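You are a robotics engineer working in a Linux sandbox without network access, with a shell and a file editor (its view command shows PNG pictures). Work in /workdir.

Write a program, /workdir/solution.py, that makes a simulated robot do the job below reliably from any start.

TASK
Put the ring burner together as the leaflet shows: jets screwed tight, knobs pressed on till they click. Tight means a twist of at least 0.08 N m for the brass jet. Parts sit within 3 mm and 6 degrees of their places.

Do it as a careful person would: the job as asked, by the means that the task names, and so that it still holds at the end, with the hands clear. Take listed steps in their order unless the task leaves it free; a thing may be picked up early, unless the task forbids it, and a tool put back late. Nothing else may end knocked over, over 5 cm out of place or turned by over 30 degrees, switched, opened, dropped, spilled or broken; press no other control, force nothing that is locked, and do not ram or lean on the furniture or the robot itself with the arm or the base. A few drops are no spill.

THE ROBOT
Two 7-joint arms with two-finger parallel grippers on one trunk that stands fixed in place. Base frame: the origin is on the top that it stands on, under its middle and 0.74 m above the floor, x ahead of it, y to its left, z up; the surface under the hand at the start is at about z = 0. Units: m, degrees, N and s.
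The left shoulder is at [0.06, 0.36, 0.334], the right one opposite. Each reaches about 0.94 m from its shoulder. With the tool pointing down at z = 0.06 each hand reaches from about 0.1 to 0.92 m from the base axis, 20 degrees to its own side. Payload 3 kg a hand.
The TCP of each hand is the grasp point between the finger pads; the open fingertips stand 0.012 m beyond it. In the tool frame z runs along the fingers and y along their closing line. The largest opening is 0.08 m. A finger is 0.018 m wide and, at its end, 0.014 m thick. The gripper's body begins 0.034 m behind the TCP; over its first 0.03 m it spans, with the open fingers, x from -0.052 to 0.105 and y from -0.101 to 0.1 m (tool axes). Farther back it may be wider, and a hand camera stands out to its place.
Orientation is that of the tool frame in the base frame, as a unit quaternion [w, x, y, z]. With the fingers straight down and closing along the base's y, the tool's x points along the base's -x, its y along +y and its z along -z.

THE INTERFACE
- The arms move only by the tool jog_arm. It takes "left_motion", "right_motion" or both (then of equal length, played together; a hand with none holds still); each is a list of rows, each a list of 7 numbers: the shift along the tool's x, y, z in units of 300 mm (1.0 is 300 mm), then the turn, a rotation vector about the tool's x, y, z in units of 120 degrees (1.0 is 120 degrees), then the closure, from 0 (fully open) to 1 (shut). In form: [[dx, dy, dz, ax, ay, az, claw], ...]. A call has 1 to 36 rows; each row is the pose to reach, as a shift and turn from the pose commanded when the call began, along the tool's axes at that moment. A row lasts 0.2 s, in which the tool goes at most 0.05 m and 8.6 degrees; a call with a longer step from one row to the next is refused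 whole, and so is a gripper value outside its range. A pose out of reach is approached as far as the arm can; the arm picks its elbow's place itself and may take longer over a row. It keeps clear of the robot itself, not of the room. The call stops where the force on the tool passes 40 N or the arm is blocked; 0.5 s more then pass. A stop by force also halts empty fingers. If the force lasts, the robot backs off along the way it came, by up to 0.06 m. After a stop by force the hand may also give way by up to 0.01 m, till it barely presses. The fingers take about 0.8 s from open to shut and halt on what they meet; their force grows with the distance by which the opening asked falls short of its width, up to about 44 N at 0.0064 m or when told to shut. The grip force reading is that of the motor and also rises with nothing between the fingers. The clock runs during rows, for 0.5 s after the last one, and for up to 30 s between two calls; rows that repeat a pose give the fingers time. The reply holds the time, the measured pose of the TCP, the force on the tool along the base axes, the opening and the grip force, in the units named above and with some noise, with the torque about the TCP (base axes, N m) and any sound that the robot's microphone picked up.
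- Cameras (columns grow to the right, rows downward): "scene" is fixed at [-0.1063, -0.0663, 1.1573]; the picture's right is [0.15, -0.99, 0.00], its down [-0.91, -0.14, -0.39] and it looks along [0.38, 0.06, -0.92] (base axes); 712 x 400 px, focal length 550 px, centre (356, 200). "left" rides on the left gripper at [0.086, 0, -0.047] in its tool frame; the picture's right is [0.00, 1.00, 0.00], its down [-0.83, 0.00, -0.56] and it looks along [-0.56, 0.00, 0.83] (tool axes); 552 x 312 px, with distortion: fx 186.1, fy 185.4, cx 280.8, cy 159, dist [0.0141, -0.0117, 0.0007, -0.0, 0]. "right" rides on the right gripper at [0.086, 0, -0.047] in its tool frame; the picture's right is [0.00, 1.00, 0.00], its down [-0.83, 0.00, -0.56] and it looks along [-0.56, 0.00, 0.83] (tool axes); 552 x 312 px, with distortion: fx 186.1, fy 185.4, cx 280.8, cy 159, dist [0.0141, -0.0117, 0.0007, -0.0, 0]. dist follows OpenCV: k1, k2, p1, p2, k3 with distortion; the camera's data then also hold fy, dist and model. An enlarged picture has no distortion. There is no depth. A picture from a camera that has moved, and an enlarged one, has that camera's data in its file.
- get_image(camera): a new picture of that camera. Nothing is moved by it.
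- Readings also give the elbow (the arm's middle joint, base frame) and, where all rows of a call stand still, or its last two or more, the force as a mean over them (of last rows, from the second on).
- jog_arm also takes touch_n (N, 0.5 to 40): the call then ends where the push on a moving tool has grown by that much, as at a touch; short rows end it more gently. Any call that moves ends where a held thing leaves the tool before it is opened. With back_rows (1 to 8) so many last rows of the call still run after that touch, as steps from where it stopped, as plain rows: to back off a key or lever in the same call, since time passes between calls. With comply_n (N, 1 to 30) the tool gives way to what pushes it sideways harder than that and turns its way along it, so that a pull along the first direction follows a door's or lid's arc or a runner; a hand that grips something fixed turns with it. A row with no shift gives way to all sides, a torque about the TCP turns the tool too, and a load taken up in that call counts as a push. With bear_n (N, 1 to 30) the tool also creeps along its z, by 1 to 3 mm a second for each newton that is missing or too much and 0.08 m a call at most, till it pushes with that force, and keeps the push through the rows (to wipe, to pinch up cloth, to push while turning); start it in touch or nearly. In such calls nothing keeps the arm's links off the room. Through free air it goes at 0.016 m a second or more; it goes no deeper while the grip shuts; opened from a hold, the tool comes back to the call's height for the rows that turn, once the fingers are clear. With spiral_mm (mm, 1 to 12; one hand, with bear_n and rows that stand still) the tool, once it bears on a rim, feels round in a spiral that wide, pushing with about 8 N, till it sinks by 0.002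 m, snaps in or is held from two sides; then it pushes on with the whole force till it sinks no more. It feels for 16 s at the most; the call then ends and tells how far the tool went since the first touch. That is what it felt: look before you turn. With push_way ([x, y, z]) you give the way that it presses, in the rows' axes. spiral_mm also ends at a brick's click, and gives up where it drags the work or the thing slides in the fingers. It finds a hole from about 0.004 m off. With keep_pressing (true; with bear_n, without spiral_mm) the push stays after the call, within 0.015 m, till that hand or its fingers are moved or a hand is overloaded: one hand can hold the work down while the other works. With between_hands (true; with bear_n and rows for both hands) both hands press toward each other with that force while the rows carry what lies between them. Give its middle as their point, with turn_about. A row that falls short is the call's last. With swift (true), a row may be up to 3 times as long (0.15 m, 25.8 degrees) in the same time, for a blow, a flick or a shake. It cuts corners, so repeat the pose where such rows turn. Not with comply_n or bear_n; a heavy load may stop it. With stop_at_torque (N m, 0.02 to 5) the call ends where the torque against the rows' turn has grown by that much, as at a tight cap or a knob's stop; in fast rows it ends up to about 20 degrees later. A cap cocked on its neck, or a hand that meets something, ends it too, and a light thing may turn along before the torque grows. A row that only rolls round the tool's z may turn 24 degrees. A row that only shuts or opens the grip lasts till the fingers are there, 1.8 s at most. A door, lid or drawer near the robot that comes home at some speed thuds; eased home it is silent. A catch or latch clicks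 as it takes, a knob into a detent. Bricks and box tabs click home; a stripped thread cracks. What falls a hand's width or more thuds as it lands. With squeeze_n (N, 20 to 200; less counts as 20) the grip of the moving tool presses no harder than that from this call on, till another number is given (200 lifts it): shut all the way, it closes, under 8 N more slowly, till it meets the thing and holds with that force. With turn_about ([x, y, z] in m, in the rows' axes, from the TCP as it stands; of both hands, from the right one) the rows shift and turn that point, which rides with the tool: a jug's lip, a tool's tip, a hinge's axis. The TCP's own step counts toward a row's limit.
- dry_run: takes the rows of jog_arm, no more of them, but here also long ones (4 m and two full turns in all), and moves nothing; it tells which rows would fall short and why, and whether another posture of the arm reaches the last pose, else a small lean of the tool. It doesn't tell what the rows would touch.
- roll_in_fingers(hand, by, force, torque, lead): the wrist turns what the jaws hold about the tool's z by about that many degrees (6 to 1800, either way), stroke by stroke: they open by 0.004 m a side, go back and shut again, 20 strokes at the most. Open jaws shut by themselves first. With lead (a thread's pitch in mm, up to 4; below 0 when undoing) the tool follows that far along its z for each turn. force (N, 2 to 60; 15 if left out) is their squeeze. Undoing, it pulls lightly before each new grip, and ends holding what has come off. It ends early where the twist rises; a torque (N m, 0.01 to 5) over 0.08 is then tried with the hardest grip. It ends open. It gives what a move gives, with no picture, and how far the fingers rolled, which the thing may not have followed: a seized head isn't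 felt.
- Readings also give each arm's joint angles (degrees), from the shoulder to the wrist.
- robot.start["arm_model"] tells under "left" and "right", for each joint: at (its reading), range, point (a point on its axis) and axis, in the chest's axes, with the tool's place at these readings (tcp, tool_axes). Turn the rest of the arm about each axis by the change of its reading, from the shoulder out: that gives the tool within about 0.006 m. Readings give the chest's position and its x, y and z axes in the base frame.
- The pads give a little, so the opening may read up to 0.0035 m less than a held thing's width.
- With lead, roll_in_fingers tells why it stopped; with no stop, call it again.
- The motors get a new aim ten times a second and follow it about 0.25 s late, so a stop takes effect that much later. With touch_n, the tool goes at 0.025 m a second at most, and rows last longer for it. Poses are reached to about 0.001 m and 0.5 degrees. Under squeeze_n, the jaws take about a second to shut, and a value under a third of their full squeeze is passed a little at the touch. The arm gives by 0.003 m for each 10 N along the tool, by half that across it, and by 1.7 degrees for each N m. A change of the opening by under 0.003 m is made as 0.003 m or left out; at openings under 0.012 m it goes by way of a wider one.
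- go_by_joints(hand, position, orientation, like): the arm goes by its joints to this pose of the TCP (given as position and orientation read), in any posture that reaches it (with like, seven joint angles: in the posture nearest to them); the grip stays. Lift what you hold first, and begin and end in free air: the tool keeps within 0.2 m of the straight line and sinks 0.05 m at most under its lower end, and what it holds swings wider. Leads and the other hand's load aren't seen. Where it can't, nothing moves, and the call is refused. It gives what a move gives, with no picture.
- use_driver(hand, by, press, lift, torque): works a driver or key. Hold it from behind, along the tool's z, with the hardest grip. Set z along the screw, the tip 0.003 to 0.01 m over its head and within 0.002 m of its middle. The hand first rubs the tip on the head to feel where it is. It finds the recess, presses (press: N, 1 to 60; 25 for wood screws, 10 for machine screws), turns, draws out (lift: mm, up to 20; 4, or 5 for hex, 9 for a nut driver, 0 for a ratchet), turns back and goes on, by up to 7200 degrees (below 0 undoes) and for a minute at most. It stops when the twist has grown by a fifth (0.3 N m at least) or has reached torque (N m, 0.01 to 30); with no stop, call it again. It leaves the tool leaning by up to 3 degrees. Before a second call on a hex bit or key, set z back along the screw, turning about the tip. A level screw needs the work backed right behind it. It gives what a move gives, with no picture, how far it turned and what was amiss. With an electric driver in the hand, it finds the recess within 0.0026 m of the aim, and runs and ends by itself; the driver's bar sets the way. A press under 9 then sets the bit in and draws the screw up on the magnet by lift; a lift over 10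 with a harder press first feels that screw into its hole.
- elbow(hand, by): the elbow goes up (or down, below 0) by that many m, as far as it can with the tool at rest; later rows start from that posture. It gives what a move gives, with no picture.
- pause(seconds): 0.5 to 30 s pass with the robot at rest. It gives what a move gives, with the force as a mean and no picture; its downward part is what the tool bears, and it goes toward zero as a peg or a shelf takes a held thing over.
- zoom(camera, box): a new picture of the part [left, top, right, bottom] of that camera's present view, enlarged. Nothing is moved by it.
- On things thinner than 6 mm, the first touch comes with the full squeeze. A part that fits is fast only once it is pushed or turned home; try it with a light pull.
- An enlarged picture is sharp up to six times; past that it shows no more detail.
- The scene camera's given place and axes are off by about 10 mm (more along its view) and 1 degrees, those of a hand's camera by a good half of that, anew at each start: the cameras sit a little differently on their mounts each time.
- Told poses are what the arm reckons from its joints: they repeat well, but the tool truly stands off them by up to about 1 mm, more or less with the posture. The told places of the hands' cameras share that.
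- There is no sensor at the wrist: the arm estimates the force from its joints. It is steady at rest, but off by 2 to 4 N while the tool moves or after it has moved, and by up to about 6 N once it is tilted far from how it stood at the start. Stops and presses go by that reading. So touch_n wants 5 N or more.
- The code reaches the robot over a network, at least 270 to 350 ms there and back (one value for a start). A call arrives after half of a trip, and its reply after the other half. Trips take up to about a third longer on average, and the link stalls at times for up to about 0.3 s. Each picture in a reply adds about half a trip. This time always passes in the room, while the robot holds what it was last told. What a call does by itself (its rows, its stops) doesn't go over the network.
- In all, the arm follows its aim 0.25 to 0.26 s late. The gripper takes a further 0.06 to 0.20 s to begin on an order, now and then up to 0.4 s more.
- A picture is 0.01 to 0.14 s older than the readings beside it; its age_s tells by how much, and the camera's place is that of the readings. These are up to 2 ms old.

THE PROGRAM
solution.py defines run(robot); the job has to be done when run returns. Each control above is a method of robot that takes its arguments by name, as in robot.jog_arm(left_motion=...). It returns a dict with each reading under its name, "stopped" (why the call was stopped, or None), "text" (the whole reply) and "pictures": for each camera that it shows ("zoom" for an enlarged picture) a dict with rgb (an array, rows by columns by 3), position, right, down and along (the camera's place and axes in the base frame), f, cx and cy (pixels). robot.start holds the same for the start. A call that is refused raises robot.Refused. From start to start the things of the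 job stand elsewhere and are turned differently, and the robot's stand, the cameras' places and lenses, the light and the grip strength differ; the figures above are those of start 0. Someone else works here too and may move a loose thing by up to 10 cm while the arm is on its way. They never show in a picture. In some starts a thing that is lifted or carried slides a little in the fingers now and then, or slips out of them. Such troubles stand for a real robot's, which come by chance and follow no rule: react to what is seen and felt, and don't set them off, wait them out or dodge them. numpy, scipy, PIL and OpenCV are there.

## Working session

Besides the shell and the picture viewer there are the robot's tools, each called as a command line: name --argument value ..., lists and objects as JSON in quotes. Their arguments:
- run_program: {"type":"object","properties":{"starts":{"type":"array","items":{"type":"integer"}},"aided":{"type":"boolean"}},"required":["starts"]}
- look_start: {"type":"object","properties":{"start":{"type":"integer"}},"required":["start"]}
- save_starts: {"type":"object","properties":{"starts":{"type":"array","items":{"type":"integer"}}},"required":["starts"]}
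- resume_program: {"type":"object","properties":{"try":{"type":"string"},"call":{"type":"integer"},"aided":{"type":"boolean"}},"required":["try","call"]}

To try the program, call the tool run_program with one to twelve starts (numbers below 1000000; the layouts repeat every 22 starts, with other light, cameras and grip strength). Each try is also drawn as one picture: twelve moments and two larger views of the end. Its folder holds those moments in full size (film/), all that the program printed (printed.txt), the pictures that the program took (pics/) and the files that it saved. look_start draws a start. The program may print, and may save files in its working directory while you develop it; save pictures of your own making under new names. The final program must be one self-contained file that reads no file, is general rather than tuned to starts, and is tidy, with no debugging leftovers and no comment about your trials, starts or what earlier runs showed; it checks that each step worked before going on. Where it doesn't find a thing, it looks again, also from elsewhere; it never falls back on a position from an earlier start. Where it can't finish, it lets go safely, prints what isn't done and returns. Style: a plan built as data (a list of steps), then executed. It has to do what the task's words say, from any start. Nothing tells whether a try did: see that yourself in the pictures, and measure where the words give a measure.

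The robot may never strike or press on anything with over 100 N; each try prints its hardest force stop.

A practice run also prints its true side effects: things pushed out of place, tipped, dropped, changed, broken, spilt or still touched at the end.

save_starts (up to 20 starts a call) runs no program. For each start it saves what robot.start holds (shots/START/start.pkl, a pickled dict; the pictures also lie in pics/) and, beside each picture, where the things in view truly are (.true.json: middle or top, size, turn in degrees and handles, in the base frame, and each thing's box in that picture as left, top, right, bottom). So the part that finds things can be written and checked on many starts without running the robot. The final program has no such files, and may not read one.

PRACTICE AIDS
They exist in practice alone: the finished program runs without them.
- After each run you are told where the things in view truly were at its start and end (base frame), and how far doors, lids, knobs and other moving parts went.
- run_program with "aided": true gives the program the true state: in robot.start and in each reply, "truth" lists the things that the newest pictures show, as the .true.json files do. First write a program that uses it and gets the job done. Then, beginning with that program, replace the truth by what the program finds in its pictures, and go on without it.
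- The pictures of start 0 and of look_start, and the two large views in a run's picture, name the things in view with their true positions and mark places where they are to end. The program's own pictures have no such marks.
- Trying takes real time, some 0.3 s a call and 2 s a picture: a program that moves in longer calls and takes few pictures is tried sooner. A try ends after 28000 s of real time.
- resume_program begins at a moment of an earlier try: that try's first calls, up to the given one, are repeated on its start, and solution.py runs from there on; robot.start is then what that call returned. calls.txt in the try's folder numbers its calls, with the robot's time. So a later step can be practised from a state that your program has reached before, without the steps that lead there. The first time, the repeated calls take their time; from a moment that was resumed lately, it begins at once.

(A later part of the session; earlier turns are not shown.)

```bash
cd /workdir && ls && wc -l src/*.py && cat src/a_geometry.py src/b_shapes.py
```

```text
data
dev.py
exp1.py
exp2.py
exp3.py
exp4.py
exp5.py
exp6.py
fake.py
kin.py
pics
runs
shots
solution.py
src
start0
tmp
vdev.py
xl.py
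  285 src/a_geometry.py
   51 src/b_shapes.py
  107 src/c_kinematics.py
  227 src/d_vision.py
   82 src/e_arm.py
  153 src/f_room.py
  905 total
import cv2
import numpy as np
from scipy.optimize import least_squares
from scipy.spatial import cKDTree
from scipy.spatial.transform import Rotation

MM = 0.001
X, Y, Z = np.eye(3)


# ---------------------------------------------------------------- poses

def unit(v):
    return np.asarray(v, float) / (np.linalg.norm(v, axis=-1, keepdims=True) + 1e-12)


def spin(vector):
    """Rotation matrix of a rotation vector in radians."""
    return cv2.Rodrigues(np.asarray(vector, float))[0]


def turn(axis, degrees):
    return spin(unit(axis) * np.radians(degrees))


def spin_vector(R):
    return Rotation.from_matrix(R).as_rotvec()


def angle(a, b):
    return np.degrees(np.arccos(np.clip(unit(a) @ unit(b), -1, 1)))


def swing(a, b):
    """The shortest rotation that takes direction a to direction b."""
    axis = np.cross(a, b)
    if np.linalg.norm(axis) < 1e-9:
        axis = np.cross(a, X if abs(unit(a)[0]) < 0.9 else Y)
    return turn(axis, angle(a, b))


def pose(p=(0, 0, 0), R=None):
    T = np.eye(4)
    T[:3, 3] = p
    if R is not None:
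        T[:3, :3] = R
    return T


def inverse(T):
    return pose(-T[:3, :3].T @ T[:3, 3], T[:3, :3].T)


def apply(T, points):
    return np.asarray(points, float) @ T[:3, :3].T + T[:3, 3]


def shifted(T, by):
    return pose(T[:3, 3] + by, T[:3, :3])


def turned(T, R, about):
    return pose(about + R @ (T[:3, 3] - about), R @ T[:3, :3])


def apart(A, B):
    """Distance and angle in degrees between two poses."""
    return (np.linalg.norm(A[:3, 3] - B[:3, 3]),
            np.degrees(np.linalg.norm(spin_vector(A[:3, :3].T @ B[:3, :3]))))


def blend(A, B, shares):
    """Poses at these shares of the straight way from A to B."""
    vector = spin_vector(A[:3, :3].T @ B[:3, :3])
    return [pose(A[:3, 3] + s * (B[:3, 3] - A[:3, 3]), A[:3, :3] @ spin(s * vector)) for s in shares]


def between(A, B, step=20 * MM, step_degrees=8):
    """Evenly spaced poses from A (left out) to B."""
    distance, degrees = apart(A, B)
    count = int(max(1, np.ceil(distance / step), np.ceil(degrees / step_degrees)))
    return blend(A, B, np.arange(1, count + 1) / count)


def apply_all(poses, points):
    return np.einsum('nij,pj->npi', poses[:, :3, :3], points) + poses[:, None, :3, 3]


def pointing_down(yaw, tilt=0):
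    """A tool orientation; at yaw 0 the camera is on the robot's side, and a positive tilt lifts it."""
    return turn(Z, yaw) @ turn(Y, 180 + tilt)


# ---------------------------------------------------------------- solids

class Solid:
    """A flat outline (mm) swept into space, with its signed distance and its edges."""

    def __init__(self, outlines, at):
        self.outlines = [np.array(o, float) * MM for o in outlines]
        self.at = np.eye(4) if at is None else at
        self.back = inverse(self.at)
        corners = np.vstack(self.outlines)
        self.cell = max(0.2 * MM, np.ptp(corners, axis=0).max() / 500)
        self.low = corners.min(0) - 12 * MM
        self.high = corners.max(0) + 12 * MM
        columns, rows = np.ceil((self.high - self.low) / self.cell).astype(int) + 1
        mask = np.zeros((rows, columns), np.uint8)
        cv2.fillPoly(mask, [np.round((o - self.low) / self.cell * 16).astype(np.int32)
                            for o in self.filled()], 1, shift=4)
        outside, inside = (cv2.distanceTransform(m, cv2.DIST_L2, 5) for m in (1 - mask, mask))
        self.field = (outside - np.maximum(inside - 1, 0)) * self.cell

    def filled(self):
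        return self.outlines

    def flat_distance(self, a, b):
        ca, cb = np.clip(a, self.low[0], self.high[0]), np.clip(b, self.low[1], self.high[1])
        near = self.field[((cb - self.low[1]) / self.cell + 0.5).astype(int),
                          ((ca - self.low[0]) / self.cell + 0.5).astype(int)]
        return near + np.hypot(a - ca, b - cb)

    def sides(self):
        for outline in self.outlines:
            yield from zip(outline, np.roll(outline, -1, axis=0))


def line(a, b, step):
    count = max(1, int(round(np.linalg.norm(np.subtract(b, a)) / step)))
    s = (np.arange(count)[:, None] + 0.5) / count
    return a + s * np.subtract(b, a), np.tile(unit(np.subtract(b, a)), (count, 1))


def circle(radius, z, step):
    count = max(10, int(2 * np.pi * radius / step))
    t = np.arange(count) * 2 * np.pi / count
    return (np.c_[radius * np.cos(t), radius * np.sin(t), np.full(count, z)],
            np.c_[-np.sin(t), np.cos(t), np.zeros(count)])


def joined(pairs):
    return tuple(np.vstack(column) for column in zip(*pairs))


class Lathe(Solid):
    """A solid of revolution about z, from (radius, z) corners."""

    def __init__(self, profile, at=None):
        super().__init__([profile], at)

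    def filled(self):
        outline = self.outlines[0].copy()
        outline[outline[:, 0] == 0, 0] = -12 * MM
        return [outline]

    def distance(self, p):
        return self.flat_distance(np.hypot(p[..., 0], p[..., 1]), p[..., 2])

    def creases(self, step):
        return joined(circle(r, z, step) for r, z in self.outlines[0] if r > 0)

    def contours(self, eye, step):
        """The lines along which the view from the eye grazes the cones and cylinders."""
        found = []
        for (r0, z0), (r1, z1) in self.sides():
            if abs(z1 - z0) < step or r0 + r1 == 0:
                continue
            cosine = (r0 + (r1 - r0) * (eye[2] - z0) / (z1 - z0)) / (np.hypot(*eye[:2]) + 1e-9)
            if abs(cosine) < 1:
                for t in np.arctan2(eye[1], eye[0]) + np.arccos(cosine) * np.array([-1, 1]):
                    way = np.array([np.cos(t), np.sin(t), 0])
                    found.append(line(r0 * way + z0 * Z, r1 * way + z1 * Z, step))
        return found

    def skin(self, step):
        rings = [p for a, b in self.sides() for p in [a, *line(a, b, step)[0][1:]]]
        return np.vstack([circle(r, z, step)[0] for r, z in rings if r > 0])


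class Prism(Solid):
    """Outlines in x and y (later ones are holes), drawn out between two heights."""

    def __init__(self, outlines, heights, at=None):
        super().__init__(outlines, at)
        self.heights = np.array(heights, float) * MM

    def distance(self, p):
        flat = self.flat_distance(p[..., 0], p[..., 1])
        tall = np.abs(p[..., 2] - self.heights.mean()) - np.ptp(self.heights) / 2
        return np.minimum(np.maximum(flat, tall), 0) + np.hypot(np.maximum(flat, 0), np.maximum(tall, 0))

    def creases(self, step):
        found = [line(np.r_[a, z], np.r_[b, z], step) for a, b in self.sides() for z in self.heights]
        found += [line(np.r_[a, self.heights[0]], np.r_[a, self.heights[1]], step)
                  for outline in self.outlines if len(outline) < 16 for a in outline]
        return joined(found)

    def contours(self, eye, step):
        return []

    def skin(self, step):
        grid = np.stack(np.meshgrid(*map(np.arange, self.low, self.high, (step, step))), -1).reshape(-1, 2)
        face = grid[self.flat_distance(*grid.T) <= 0]
        rim = np.vstack([np.vstack([a, line(a, b, step)[0]]) for a, b in self.sides()])
        levels = np.linspace(*self.heights, int(np.ptp(self.heights) / step) + 2)
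        return np.vstack([np.c_[face, np.full(len(face), z)] for z in self.heights]
                         + [np.c_[rim, np.full(len(rim), z)] for z in levels])


def rectangle(x0, x1, y0, y1):
    return [(x0, y0), (x1, y0), (x1, y1), (x0, y1)]


def block(x0, x1, y0, y1, z0, z1, at=None):
    return Prism([rectangle(x0, x1, y0, y1)], (z0, z1), at)


def polygon(radius, count, x=0, y=0, phase=0):
    t = np.radians(phase) + np.arange(count) * 2 * np.pi / count
    return np.c_[x + radius * np.cos(t), y + radius * np.sin(t)]


def mm(x=0, y=0, z=0, R=None):
    return pose(np.array([x, y, z]) * MM, R)


class Shape:
    """A rigid union of solids, less the bores."""

    def __init__(self, solids, bores=(), step=1.5):
        self.solids, self.bores, self.step = list(solids), list(bores), step * MM
        self.creases = joined((apply(s.at, p), t @ s.at[:3, :3].T)
                              for s in self.solids + self.bores for p, t in [s.creases(self.step)])
        on_surface = np.abs(self.distance(self.creases[0])) < 0.8 * MM
        self.creases = tuple(column[on_surface] for column in self.creases)
        low, high = self.creases[0].min(0), self.creases[0].max(0)
        self.middle = (low + high) / 2
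        self.radius = np.linalg.norm(self.creases[0] - self.middle, axis=1).max()
        self.skins, self.sketches = {}, {}

    def distance(self, points):
        distance = np.min([s.distance(apply(s.back, points)) for s in self.solids], axis=0)
        for bore in self.bores:
            distance = np.maximum(distance, -bore.distance(apply(bore.back, points)))
        return distance

    def skin(self, step=4 * MM):
        if step not in self.skins:
            self.skins[step] = np.vstack([apply(s.at, s.skin(step)) for s in self.solids])
        return self.skins[step]

    def hides(self, points, eye):
        """Which of the points this shape hides from the eye (all in its own frame)."""
        way = unit(eye - points)
        nearest = np.sum((self.middle - points) * way, axis=1)
        half = self.radius ** 2 - np.sum((points + nearest[:, None] * way - self.middle) ** 2, axis=1)
        half = np.sqrt(np.maximum(half, 0))
        gone = np.maximum(nearest - half, 0.8 * MM)
        end = np.minimum(nearest + half, np.linalg.norm(eye - points, axis=1) - 20 * MM)
        hidden = np.zeros(len(points), bool)
        live = np.flatnonzero(gone < end)
        while len(live):
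            distance = self.distance(points[live] + gone[live, None] * way[live])
            hidden[live] = distance < -0.1 * MM
            gone[live] += np.maximum(distance, 0.4 * MM + 0.15 * np.minimum(gone[live], 15 * MM))
            live = live[~hidden[live] & (gone[live] < end[live])]
        return hidden

    def edges(self, eye, thin=1):
        """Points and tangents of the edges that are seen from the eye."""
        found = [self.creases]
        for s in self.solids:
            found += [(apply(s.at, p), t @ s.at[:3, :3].T) for p, t in s.contours(apply(s.back, eye), self.step)]
        points, tangents = (column[::thin] for column in joined(found))
        seen = ~self.hides(points, eye)
        return points[seen], tangents[seen]

    def sketch(self, eye):
        """Fewer points of the edges, as seen from about the eye."""
        way = eye - self.middle
        key = (*np.round(5 * unit(way)), np.round(2 * np.log(np.linalg.norm(way))))
        if key not in self.sketches:
            self.sketches[key] = self.edges(self.middle + unit(key[:3]) * np.exp(key[3] / 2),
                                            thin=max(1, len(self.creases[0]) // 300))
        return self.sketches[key]
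# ---------------------------------------------------------------- the parts (mm, standing on z = 0)

STUDS = [(0, 0), (0, -68), (0, 68)]
STEMS = [(-143, -34), (-143, 34)]
SOCKETS = [mm(R=turn(Z, bearing)) @ mm(112.7) for bearing in (45, -45, 135, -135)]
ON_EDGE = mm(R=turn(X, 90))


def lathe(*profile, step=1.5):
    return Shape([Lathe(profile)], step=step)


FRAME = Shape(
    [Lathe([(0, 10), (128, 10), (128, 20), (0, 20)]), block(-165, -118, -53, 53, 0, 29)]
    + [Lathe([(0, 20), (12, 20), (12, 26), (10.5, 27.5), (3.8, 27.5), (3.8, 36.3), (0, 36.3)], mm(*at))
       for at in STUDS]
    + [Prism([polygon(12, 6)], (29, 34.5), mm(*at)) for at in STEMS]
    + [Lathe([(0, 34.5), (4, 34.5), (4, 46), (3, 47), (0, 47)], mm(*at)) for at in STEMS]
    + [Prism([rectangle(-15.3, 15.3, -9.3, 9.3), rectangle(-12.2, 12.2, -6.5, 6.5)], (20, 62), at)
       for at in SOCKETS]
    + [Lathe([(0, 53), (5, 53), (5, 85), (0, 85)], mm(-143, 0, 17) @ ON_EDGE)])

JET = lathe((4.5, 0), (8.4, 0), (8.4, 14), (3, 24), (0, 24), (0, 10), (4.5, 10), step=0.8)
TUBE = lathe((12.5, 0), (22, 0), (22, 3.2), (18, 3.2), (18, 55.3), (17.3, 56), (14, 56), (14, 61.6),
             (12.6, 63), (9.2, 63), (9.2, 40), (12.5, 36))
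COLLAR = lathe((19, 0), (21.8, 0), (21.8, 18), (19, 18))
CUP = lathe((14.6, 0), (28, 0), (28, 17.5), (24.5, 17.5), (24, 16.5), (24, 7), (16, 7), (14.6, 5.5))
CAP = lathe((0, 0), (22, 0), (23, 1), (23, 5), (28, 5), (28, 13), (21.7, 18), (0, 18))
KNOB = lathe((4, 0), (16.4, 0), (16.4, 13), (15.4, 13), (15.4, 19.4), (0, 21.5), (0, 12), (4, 12))
BURNER_RING = Shape(
    [Lathe([(46.7, 0), (90, 0), (90, 18), (86.5, 18), (86.5, 8), (50, 8), (50, 18), (46.7, 18)])],
    [Lathe([(0, -9), (14.6, -9), (14.6, 0), (14.6, 8), (14.6, 19), (0, 19)], mm(0, y)) for y in (-68, 68)], step=3)
FLAME_RING = lathe((50.5, 0), (86, 0), (86, 6), (89.7, 6), (89.7, 10), (83.8, 16), (51.9, 16), (44, 10),
                   (44, 6), (50.5, 6), step=3)
SUPPORT = Shape([Prism([[(-10.5, 0), (10.5, 0), (10.5, 87), (5.5, 92), (-52.5, 92), (-52.5, 82), (-10.5, 73)]],
                       (-5, 5), ON_EDGE)])
HOLDER = Shape([Prism([rectangle(-15.5, 15.5, -9.5, 9.5), rectangle(-11.5, 11.5, -6, 6)], (0, 22))])

# ---------------------------------------------------------------- the hand (mm, tool frame)

SIDEWAYS = mm(R=np.c_[Y, Z, X])
FINGER = Shape([Prism([[(0, 12), (13, 12), (15, 9), (15, -4), (26, -23), (26, -34), (0, -34)]], (-9, 9), SIDEWAYS)])
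PALM = Shape([Prism([[(-20, -34), (20, -34), (32, -70), (32, -100), (-32, -100), (-32, -70)]], (-102, 102), ON_EDGE),
              Prism([[(-26, -41), (-45, -41), (-52, -48), (-52, -86), (-26, -86)]], (-21, 21), ON_EDGE),
              Prism([[(66, -60), (90, -46), (99, -52), (105, -62), (75, -90), (30, -100), (30, -86)]],
                    (-14, 14), ON_EDGE)], step=5)
CAMERA = mm(86, 0, -47, np.c_[Y, (-0.8269, 0, -0.5624), (-0.5624, 0, 0.8269)])


def finger_places(gap):
    return [pose(side * gap / 2 * Y, turn(Z, 90 - 90 * side)) for side in (1, -1)]
```

```bash
cd /workdir && cat src/d_vision.py && cat vdev.py dev.py tmp/t5.py tmp/t6.py
```

```text
# ---------------------------------------------------------------- pictures

HUES = {"red": (-20, 9), "copper": (9, 30), "brass": (30, 60)}


def blurred(image, sigma):
    return cv2.GaussianBlur(image, (0, 0), sigma)


class View:
    """A picture of a hand camera, reduced to its edges and its colours."""

    def __init__(self, picture, arm):
        axes = Rotation.from_matrix(np.c_[picture["right"], picture["down"], picture["along"]]).as_matrix()
        self.told, self.arm, self.gap = pose(picture["position"], axes), arm, arm.gap
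        self.tool = self.told @ inverse(CAMERA)
        self.focus, self.centre = picture["f"], np.array([picture["cx"], picture["cy"]]) - 0.5
        self.size = np.array(picture["rgb"].shape[1::-1])
        self.hand = [(FINGER, self.tool @ T) for T in finger_places(arm.gap)] + [(PALM, self.tool)]
        self.balls = arm.links.balls(arm.q)[UPPER_BALLS]
        image = blurred(picture["rgb"].astype(np.float32), 1.0)
        self.find_edges(image)
        self.find_colours(image)
        self.fields = {}

    def find_edges(self, image):
        across, down = (cv2.Sobel(image, -1, dx, 1 - dx, scale=1 / 8) for dx in (1, 0))
        xx, xy, yy = ((a * b).mean(2) for a, b in ((across, across), (across, down), (down, down)))
        slope = np.sqrt((xx + yy + np.hypot(xx - yy, 2 * xy)) / 2)
        heading = np.arctan2(blurred(2 * xy, 1.0), blurred(xx - yy, 1.0)) / 2
        rows, columns = np.indices(slope.shape, np.float32)
        before, after, far_before, far_after = (
            cv2.remap(slope, columns + step * np.cos(heading), rows + step * np.sin(heading), cv2.INTER_LINEAR,
                      borderMode=cv2.BORDER_REPLICATE) for step in (-1, 1, -3, 3))
        light = np.sqrt(image.mean(2) + 10)
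        sharpness = (slope - np.minimum(far_before, far_after)) / light
        grain = np.median(slope / light) + 0.01
        weight = np.clip((sharpness / grain - 1.5) / 4, 0, 1)
        ridge = (slope > before) & (slope >= after) & (weight > 0)
        ridge[:3] = ridge[-3:] = ridge[:, :3] = ridge[:, -3:] = False
        self.headings, self.weights = heading[ridge], weight[ridge]
        offset = (before - after)[ridge] / (2 * (before + after - 2 * slope)[ridge])
        self.edgels = np.c_[columns[ridge] + offset * np.cos(self.headings), rows[ridge] + offset * np.sin(self.headings)]

    def find_colours(self, image):
        hue, saturation, value = cv2.split(cv2.cvtColor(image, cv2.COLOR_RGB2HSV))
        hue = (hue + 180) % 360 - 180
        vivid = (saturation > 0.42) & (saturation * value > 14)
        self.colours = {name: vivid & (hue >= low) & (hue < high) for name, (low, high) in HUES.items()}
        self.colours["grey"] = ~vivid
        around = cv2.morphologyEx(value, cv2.MORPH_CLOSE, np.ones((51, 51), np.uint8))
        self.colours["black"] = ~vivid & (value < 0.5 * around)

    @property
    def camera(self):
        return self.told @ self.arm.mount

    @property
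    def eye(self):
        return self.camera[:3, 3]

    def project(self, points):
        seen = apply(inverse(self.camera), points)
        return self.centre + self.focus * seen[..., :2] / np.maximum(seen[..., 2:], 5 * MM)

    def cast(self, pixels, height):
        """The points at that height which the pixels show."""
        rays = np.insert((pixels - self.centre) / self.focus, 2, 1, axis=-1) @ self.camera[:3, :3].T
        return self.eye + rays * (height - self.eye[2]) / np.minimum(rays[..., 2:], -0.05)

    def scale(self, point):
        """Pixels for each metre at the point."""
        return self.focus / np.linalg.norm(point - self.eye)

    def holds(self, points, border=4):
        pixels = self.project(points)
        return np.all((pixels >= border) & (pixels < self.size - border), axis=-1)

    def sees(self, points, bodies):
        """Which points are in the picture and not behind the bodies or the robot."""
        seen = self.holds(points)
        way, far = unit(points - self.eye), np.linalg.norm(points - self.eye, axis=1)
        along = np.clip(way @ (self.balls - self.eye).T, 0, far[:, None])
        misses = np.linalg.norm(self.eye + along[..., None] * way[:, None] - self.balls, axis=2)
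        seen &= (misses > BALL_RADIUS[UPPER_BALLS]).all(1)
        for shape, T in self.hand + list(bodies):
            back = inverse(T)
            seen[seen] = ~shape.hides(apply(back, points[seen]), apply(back, self.eye))
        return seen

    def outline(self, shape, T, bodies):
        """Points and tangents, in the shape's frame, of those of its edges that this picture can show."""
        thin = max(1, int(2.5 / (shape.step * self.scale(apply(T, shape.middle)))))
        points, tangents = shape.edges(apply(inverse(T), self.eye), thin)
        seen = self.sees(apply(T, points), bodies)
        return points[seen], tangents[seen]

    def draw(self, T, points, tangents):
        """Pixels and normals' headings of a shape's edge points."""
        pixels = self.project(apply(T, points))
        way = self.project(apply(T, points + 0.1 * MM * tangents)) - pixels
        return pixels, np.arctan2(-way[:, 0], way[:, 1])

    def field(self, cell):
        """The edges on a grid of that many pixels, as complex numbers with their doubled heading."""
        if cell not in self.fields:
            grid = np.zeros((*self.size[::-1], 2), np.float32)
            columns, rows = np.round(self.edgels).astype(int).T
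            grid[rows, columns] = self.weights[:, None] * np.c_[np.cos(2 * self.headings), np.sin(2 * self.headings)]
            sigma = 0.3 + 0.6 * cell
            grid = (2.7 * sigma * blurred(grid, sigma))[::cell, ::cell] @ np.array([1, 1j], np.complex64)
            self.fields[cell] = np.pad(grid / np.maximum(1, np.abs(grid)), 1)
        return self.fields[cell]

    def answers(self, pixels, headings, cell, shifts=np.zeros((1, 2), int)):
        """How well the picture bears out each edge point (columns) at each shift on the grid (rows)."""
        field = self.field(cell)
        at = np.clip(np.round(pixels / cell).astype(int) + 1 + shifts[:, None], 0, np.array(field.shape[::-1]) - 1)
        return (field[at[..., 1], at[..., 0]] * np.exp(-2j * headings).astype(np.complex64)).real

    def slide(self, shape, T, reach):
        """The best level shift of a pose within reach, and its score."""
        middle = apply(T, shape.middle)
        cell = max(1, int(round(1.5 * MM * self.scale(middle))))
        steps = np.arange(-1 - int(reach * self.scale(middle) / cell), 2 + int(reach * self.scale(middle) / cell))
        shifts = np.stack(np.meshgrid(steps, steps), -1).reshape(-1, 2)
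        scores = self.answers(*self.draw(T, *shape.sketch(apply(inverse(T), self.eye))), cell, shifts).mean(1)
        return shifted(T, self.cast(self.project(middle) + cell * shifts[scores.argmax()], middle[2]) - middle), scores.max()

    def matches(self, shape, T, outline, reach):
        """Pairs the picture's edges with a shape's: the outline's index, the error in pixels, the weight, the slope."""
        pixels, headings = self.draw(T, *outline)
        points, scale = apply(T, outline[0]), self.scale(apply(T, shape.middle))
        reach, spacing = max(reach * scale, 1.3), max(shape.step * scale, 2.5)
        near = np.all((self.edgels > pixels.min(0) - reach) & (self.edgels < pixels.max(0) + reach), axis=1)
        edgels, found = self.edgels[near], self.headings[near]
        lever = 1.2 * np.hypot(reach, spacing)
        tree = cKDTree(np.c_[pixels, lever * np.cos(2 * headings), lever * np.sin(2 * headings)])
        index = tree.query(np.c_[edgels, lever * np.cos(2 * found), lever * np.sin(2 * found)], 4)[1]
        normals = np.c_[np.cos(headings), np.sin(headings)]
        offsets = edgels[:, None] - pixels[index]
        errors = np.sum(offsets * normals[index], axis=2)
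        aside = np.maximum(np.sum(offsets ** 2, axis=2) - errors ** 2, 0) / spacing ** 2
        misfit = (errors / reach) ** 2 + aside ** 2 + (2 * np.sin(found[:, None] - headings[index])) ** 2
        best = np.arange(len(index)), misfit.argmin(1)
        weights = self.weights[near] * np.maximum(1 - misfit[best], 0) ** 2 / (2 + 20 * (0.1 * MM * scale) ** 2)
        slopes = np.stack([np.sum((self.project(points + 1e-5 * way) - pixels) * normals, axis=1) / 1e-5
                           for way in np.eye(3)], -1)
        return index[best], errors[best], weights, slopes[index[best]]


def certainty(shift, degrees, axes=np.eye(3)):
    """The information matrix of a pose known to so many mm and degrees along and about the axes."""
    spread = np.r_[np.broadcast_to(shift, 3) * MM, np.radians(np.broadcast_to(degrees, 3))]
    frame = np.kron(np.eye(2), axes)
    return frame @ np.diag(spread ** -2.0) @ frame.T


def offset(shape, T, origin):
    """The step, as shift of the middle and turn, from the pose origin to T."""
    return np.r_[apply(T, shape.middle) - apply(origin, shape.middle), spin_vector(T[:3, :3] @ origin[:3, :3].T)]


def fit(shape, T, views, prior, bodies=(), expected=None, reaches=(3, 1.6, 0.9, 0.5)):
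    """Draws a pose onto the views' edges while the prior holds it to the expected one; also gives its information."""
    expected, drawn_at = T if expected is None else expected, None
    for reach in reaches:
        for _ in range(6):
            if drawn_at is None or apart(T, drawn_at)[0] > 3 * MM or apart(T, drawn_at)[1] > 4:
                outlines, drawn_at = [(view, view.outline(shape, T, bodies)) for view in views], T
            H, g = prior.copy(), -prior @ offset(shape, T, expected)
            for view, outline in outlines:
                if len(outline[0]) > 12:
                    index, errors, weights, slopes = view.matches(shape, T, outline, reach * MM)
                    J = np.c_[slopes, np.cross((outline[0][index] - shape.middle) @ T[:3, :3].T, slopes)]
                    H, g = H + J.T @ (J * weights[:, None]), g + J.T @ (weights * errors)
            step = 1.3 * np.linalg.solve(H, g)
            T = shifted(turned(T, spin(step[3:]), apply(T, shape.middle)), step[:3])
            if np.linalg.norm(step[:3]) + shape.radius * np.linalg.norm(step[3:]) < 0.08 * reach * MM:
                break
    return T, H


def agreement(shape, T, views, bodies=(), colour=None):
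    """The share of a shape's edges that the views bear out, and how many times over they take it in."""
    hits = total = cover = 0.0
    for view in views:
        points, tangents = shape.edges(apply(inverse(T), view.eye), thin=2)
        seen = view.sees(apply(T, points), bodies)
        if seen.sum() > 5:
            cell = max(1, int(round(0.45 * MM * view.scale(apply(T, shape.middle)))))
            answers = np.maximum(view.answers(*view.draw(T, points[seen], tangents[seen]), cell), 0)
            hits += answers.sum() * (tint(shape, T, view, bodies, colour) if colour else 1)
            total += seen.sum()
            cover += seen.mean()
    return hits / max(total, 1), cover


def tint(shape, T, view, bodies, colour):
    """The share of the shape's visible surface that has the colour."""
    points = shape.skin()[::max(1, len(shape.skin()) // 150)]
    points = apply(T, points[~shape.hides(points, apply(inverse(T), view.eye))])
    columns, rows = np.round(view.project(points[view.sees(points, bodies)])).astype(int).T
    return min(1.0, view.colours[colour][rows, columns].mean() / 0.65) if len(rows) else 1.0


def calibrate(arm, views, frame_at):
    """Sets the arm's camera mount from several views of the frame, and gives the frame's pose."""
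    seen, weights = [], []
    for view in views:
        T, H = fit(FRAME, view.slide(FRAME, frame_at, 25 * MM)[0], [view], certainty(10, 2), reaches=(5, 3, 1.6, 0.9, 0.5))
        if agreement(FRAME, T, [view])[0] > 0.2:
            seen.append((view.told, inverse(view.camera) @ T))
            weights.append(np.linalg.cholesky(np.linalg.inv(np.linalg.inv(H) + np.linalg.inv(certainty(0.4, 0.06)))).T)
    if len(seen) < 3:
        raise Setback(f"the {arm.name} camera did not make out the frame")

    def unpack(x):
        return pose(x[:3], spin(x[3:6])), pose(frame_at[:3, 3] + x[6:9], spin(x[9] * Z) @ frame_at[:3, :3])

    def residuals(x):
        mount, frame = unpack(x)
        return np.concatenate([W @ offset(FRAME, told @ mount @ T, frame) for (told, T), W in zip(seen, weights)]
                              + [x[:3] / (6 * MM), x[3:6] / 0.015, x[8:9] / (0.4 * MM)])

    arm.mount, frame_at = unpack(least_squares(residuals, np.zeros(10), x_scale=MM, loss="soft_l1", f_scale=2).x)
    return frame_at
import sys; sys.path.insert(0,'/workdir')
import dev,pickle,time,types; dev.load(globals())
class Rb:
    class Refused(Exception): pass
def mkview(p,arms):
    p=dict(p); p['rgb']=cv2.imdecode(p['rgb'],1) if p['rgb'].ndim<3 else p['rgb']; a=arms[p['hand']]; a.T,a.q,a.gap=p['T'],p['q'],p['gap']
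    v=View(p,a); v.rgb=p['rgb']; v.tag=p['tag']; v.p=p; return v
def survey(s,tags=None):
    d=pickle.load(open(f'/workdir/data/survey{s}.pkl','rb')); r=Rb(); r.start=d['start']; arms={h:Arm(r,h) for h in('left','right')}
    return r,arms,[mkview(p,arms) for p in d['log'] if tags is None or p['tag'] in tags],d['truth']
def bright(im,sc=1):
    im=(255*np.clip(im/np.percentile(im,99.5),0,1)**0.75).astype(np.uint8)
    return cv2.resize(im,None,fx=sc,fy=sc,interpolation=cv2.INTER_CUBIC) if sc!=1 else im
def overlay(v,items,sc=2,bodies=()):
    im=bright(v.rgb,sc).copy()
    for sh,T,*c in items:
        p,t=sh.edges(apply(inverse(T),v.eye)); P=apply(T,p); P=P[v.sees(P,bodies)]; u=(v.project(P)+0.5)*sc-0.5
        for a in np.round(u).astype(int): im[a[1]:a[1]+1+(sc>2),a[0]:a[0]+1+(sc>2)]=c[0] if c else (0,255,0)
    return im
def crop(v,sh,T,size=300,extra=(),bodies=()):
    m=apply(T,sh.middle); c=v.project(m); r=sh.radius*v.scale(m)*1.25
    sc=int(max(1,min(6,round(size/2/r)))); im=overlay(v,[(sh,T),*extra],sc,bodies); c=(np.clip(c,0,v.size)*sc).astype(int)+size; im=cv2.copyMakeBorder(im,size,size,size,size,cv2.BORDER_CONSTANT)
    return im[c[1]-size//2:c[1]+size//2,c[0]-size//2:c[0]+size//2].copy()
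def fy(tr): return [t for t in tr if t['name']=='burner frame'][0]['centre'][1]
def vec(T): return np.r_[T[:3,3]*1000,np.degrees(spin_vector(T[:3,:3]))].round(2)
def tune(make,par,free,obs,reaches=(1.5,1.0,0.7,0.5,0.4),sig=1.0):
    """obs: list of dict(views,T,prior,expected,bodies). refines named dims (mm) of make(**par)"""
    par=dict(par)
    def alledges(sh,eye):
        f=[(apply(s.at,p),t@s.at[:3,:3].T) for s in sh.solids+sh.bores for p,t in [s.creases(0.2*MM)]]
        return joined(f)
    for reach in reaches:
        sh=make(**par); alts=[]
        for k in free:
            q=dict(par); q[k]+=0.05; alts.append(make(**q))
        base=alledges(sh,None); tb=cKDTree(np.c_[base[0],base[1]*2e-3])
        fine=[alledges(a,None) for a in alts]; trees=[cKDTree(np.c_[p,t*2e-3]) for p,t in fine]
        n=len(free); A=np.eye(n)/sig**2; B=np.zeros(n); rs=[]
        for o in obs:
            T,_=fit(sh,o['T'],o['views'],o['prior'],o.get('bodies',()),o.get('expected'),reaches=(reach,)); o['T']=T
            H=np.zeros((6+n,6+n)); g=np.zeros(6+n); H[:6,:6]=o['prior']
            if o.get('expected') is not None: g[:6]=-o['prior']@offset(sh,T,o['expected'])
            for v in o['views']:
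                P,Tn=v.outline(sh,T,o.get('bodies',()))
                if len(P)<13: continue
                i,e,w,sl=v.matches(sh,T,(P,Tn),reach*MM); J=np.zeros((len(i),6+n)); J[:,:3]=sl; J[:,3:6]=np.cross((P[i]-sh.middle)@T[:3,:3].T,sl)
                eye=apply(inverse(T),v.eye); F=np.c_[P,Tn*2e-3]; oncrease=tb.query(F)[0]<0.25*MM
                for k,a in enumerate(alts):
                    j=trees[k].query(F)[1]; D=fine[k][0][j]-P; tt=fine[k][1][j]
                    if not oncrease.all():
                        c=[(apply(s.at,p),t@s.at[:3,:3].T) for s in a.solids for p,t in s.contours(apply(s.back,eye),sh.step)]
                        if c:
                            cp,ct=joined(c); j=cKDTree(cp).query(P[~oncrease])[1]; D[~oncrease]=cp[j]-P[~oncrease]; tt[~oncrease]=ct[j]
                    D-=tt*np.sum(D*tt,1)[:,None]; D[np.linalg.norm(D,axis=1)>0.12*MM]=0
                    J[:,6+k]=np.sum((D[i]@T[:3,:3].T)*sl,1)/0.05
                H+=J.T@(J*w[:,None]); g+=J.T@(w*e); rs.append((np.sum(w*e**2),w.sum()))
            K=H[6:,:6]@np.linalg.inv(H[:6,:6]); A+=H[6:,6:]-K@H[:6,6:]; B+=g[6:]-K@g[:6]
        x=np.linalg.solve(A,B)*1.3
        for k,d in zip(free,x): par[k]=round(float(par[k]+d),2)
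        rs=np.sum(rs,0); print(reach,'rms',round(np.sqrt(rs[0]/rs[1]),3),'w',round(rs[1]),' '.join(f'{k}={par[k]}' for k in free),flush=True)
    return par
"""dev helpers: load modules into one namespace; python dev.py [extra files] builds solution.py"""
import glob,pickle,sys,time,json
def source(upto='z'):
    return '\n\n'.join(open(f).read().rstrip('\n')+'\n' for f in sorted(glob.glob('/workdir/src/*.py')) if f.split('/')[-1][0]<=upto)
def load(g,upto='z'):
    for f in sorted(glob.glob('/workdir/src/*.py')):
        if f.split('/')[-1][0]<=upto: exec(compile(open(f).read(),f,'exec'),g)
    g['np'].set_printoptions(precision=4,suppress=True,linewidth=200)
def montage(out,ims,cols):
    import numpy as np,cv2
    H=max(i.shape[0] for i in ims);W=max(i.shape[1] for i in ims)
    M=np.zeros(((len(ims)+cols-1)//cols*H,cols*W,3),np.uint8)
    for k,i in enumerate(ims): M[k//cols*H:k//cols*H+i.shape[0],k%cols*W:k%cols*W+i.shape[1]]=i
    cv2.imwrite(out,M[:,:,::-1])
if __name__=='__main__':
    s=source()+''.join('\n\n'+open(f).read() for f in sys.argv[1:])
    compile(s,'solution.py','exec'); open('/workdir/solution.py','w').write(s); print(len(s.splitlines()),'lines')
exec(open('/workdir/vdev.py').read())
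for s in map(int,sys.argv[1:]):
    r,arms,V,tr=survey(s,['calib']); ims=[]
    for h,a in arms.items():
        vs=[v for v in V if v.arm is a]; t=time.time()
        F=calibrate(a,vs,pose((0.385,fy(tr)-0.006,0.01),turn(Z,1))); m1=vec(a.mount); F=calibrate(a,vs,F)
        print(s,h,m1,vec(a.mount),vec(shifted(F,(-.38,-fy(tr),-.01))),round(time.time()-t,1))
        for v in vs:
            T,H=fit(FRAME,F,[v],certainty(10,2)); 
            if len(sys.argv)==2: print('   ',vec(inverse(F)@T),np.round(agreement(FRAME,T,[v]),2),(np.sqrt(np.diag(np.linalg.inv(H)))*np.repeat([1000,57],3)).round(2))
            ims.append(overlay(v,[(FRAME,T)]))
dev.montage('tmp/a.png',[ims[i] for i in(0,4,6,8)],2)
exec(open('/workdir/vdev.py').read())
def make(R=128,p0=10,p1=20,bx0=-165,bx1=-118,by=53,bz=29,br=12,b1=26,br2=10.5,b2=27.5,pr=3.8,pz=36.3,sx=-143,sy=34,nr=12,nz=34.5,sr=4,sz=47,kr=112.7,ka=15.3,kb=9.3,ia=11,ib=5.3,kz=62,qx=-143,qz=20,qr=5,qy=88):
    return Shape([Lathe([(0,p0),(R,p0),(R,p1),(0,p1)]),block(bx0,bx1,-by,by,0,bz)]
    +[Lathe([(0,p1),(br,p1),(br,b1),(br2,b2),(pr,b2),(pr,pz),(0,pz)],mm(*at)) for at in STUDS]
    +[Prism([polygon(nr,6)],(bz,nz),mm(sx,y)) for y in(-sy,sy)]
    +[Lathe([(0,nz),(sr,nz),(sr,sz-1),(sr-1,sz),(0,sz)],mm(sx,y)) for y in(-sy,sy)]
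    +[Prism([rectangle(-ka,ka,-kb,kb),rectangle(-ia,ia,-ib,ib)],(p1,kz),mm(R=turn(Z,b))@mm(kr)) for b in(45,-45,135,-135)]
    +[Lathe([(0,by),(qr,by),(qr,qy),(0,qy)],mm(qx,0,qz)@ON_EDGE)])
import inspect
par={k:v.default for k,v in inspect.signature(make).parameters.items()}; par.update(sx=-144,ia=11.5,ib=5.8,qx=-144,qz=21)
obs=[]
for s in (0,3,5,9,12,16):
    r,arms,V,tr=survey(s,['calib'])
    for h,a in arms.items():
        vs=[v for v in V if v.arm is a]; F=calibrate(a,vs,pose((0.38,fy(tr),0.01)))
        obs+=[dict(views=[v],T=F,prior=certainty(10,2)) for v in vs]
par=tune(make,par,[k for k in par if k!='b2'],obs,reaches=(2,1.5,1.2,1,0.8,0.6,0.6,0.6))
```

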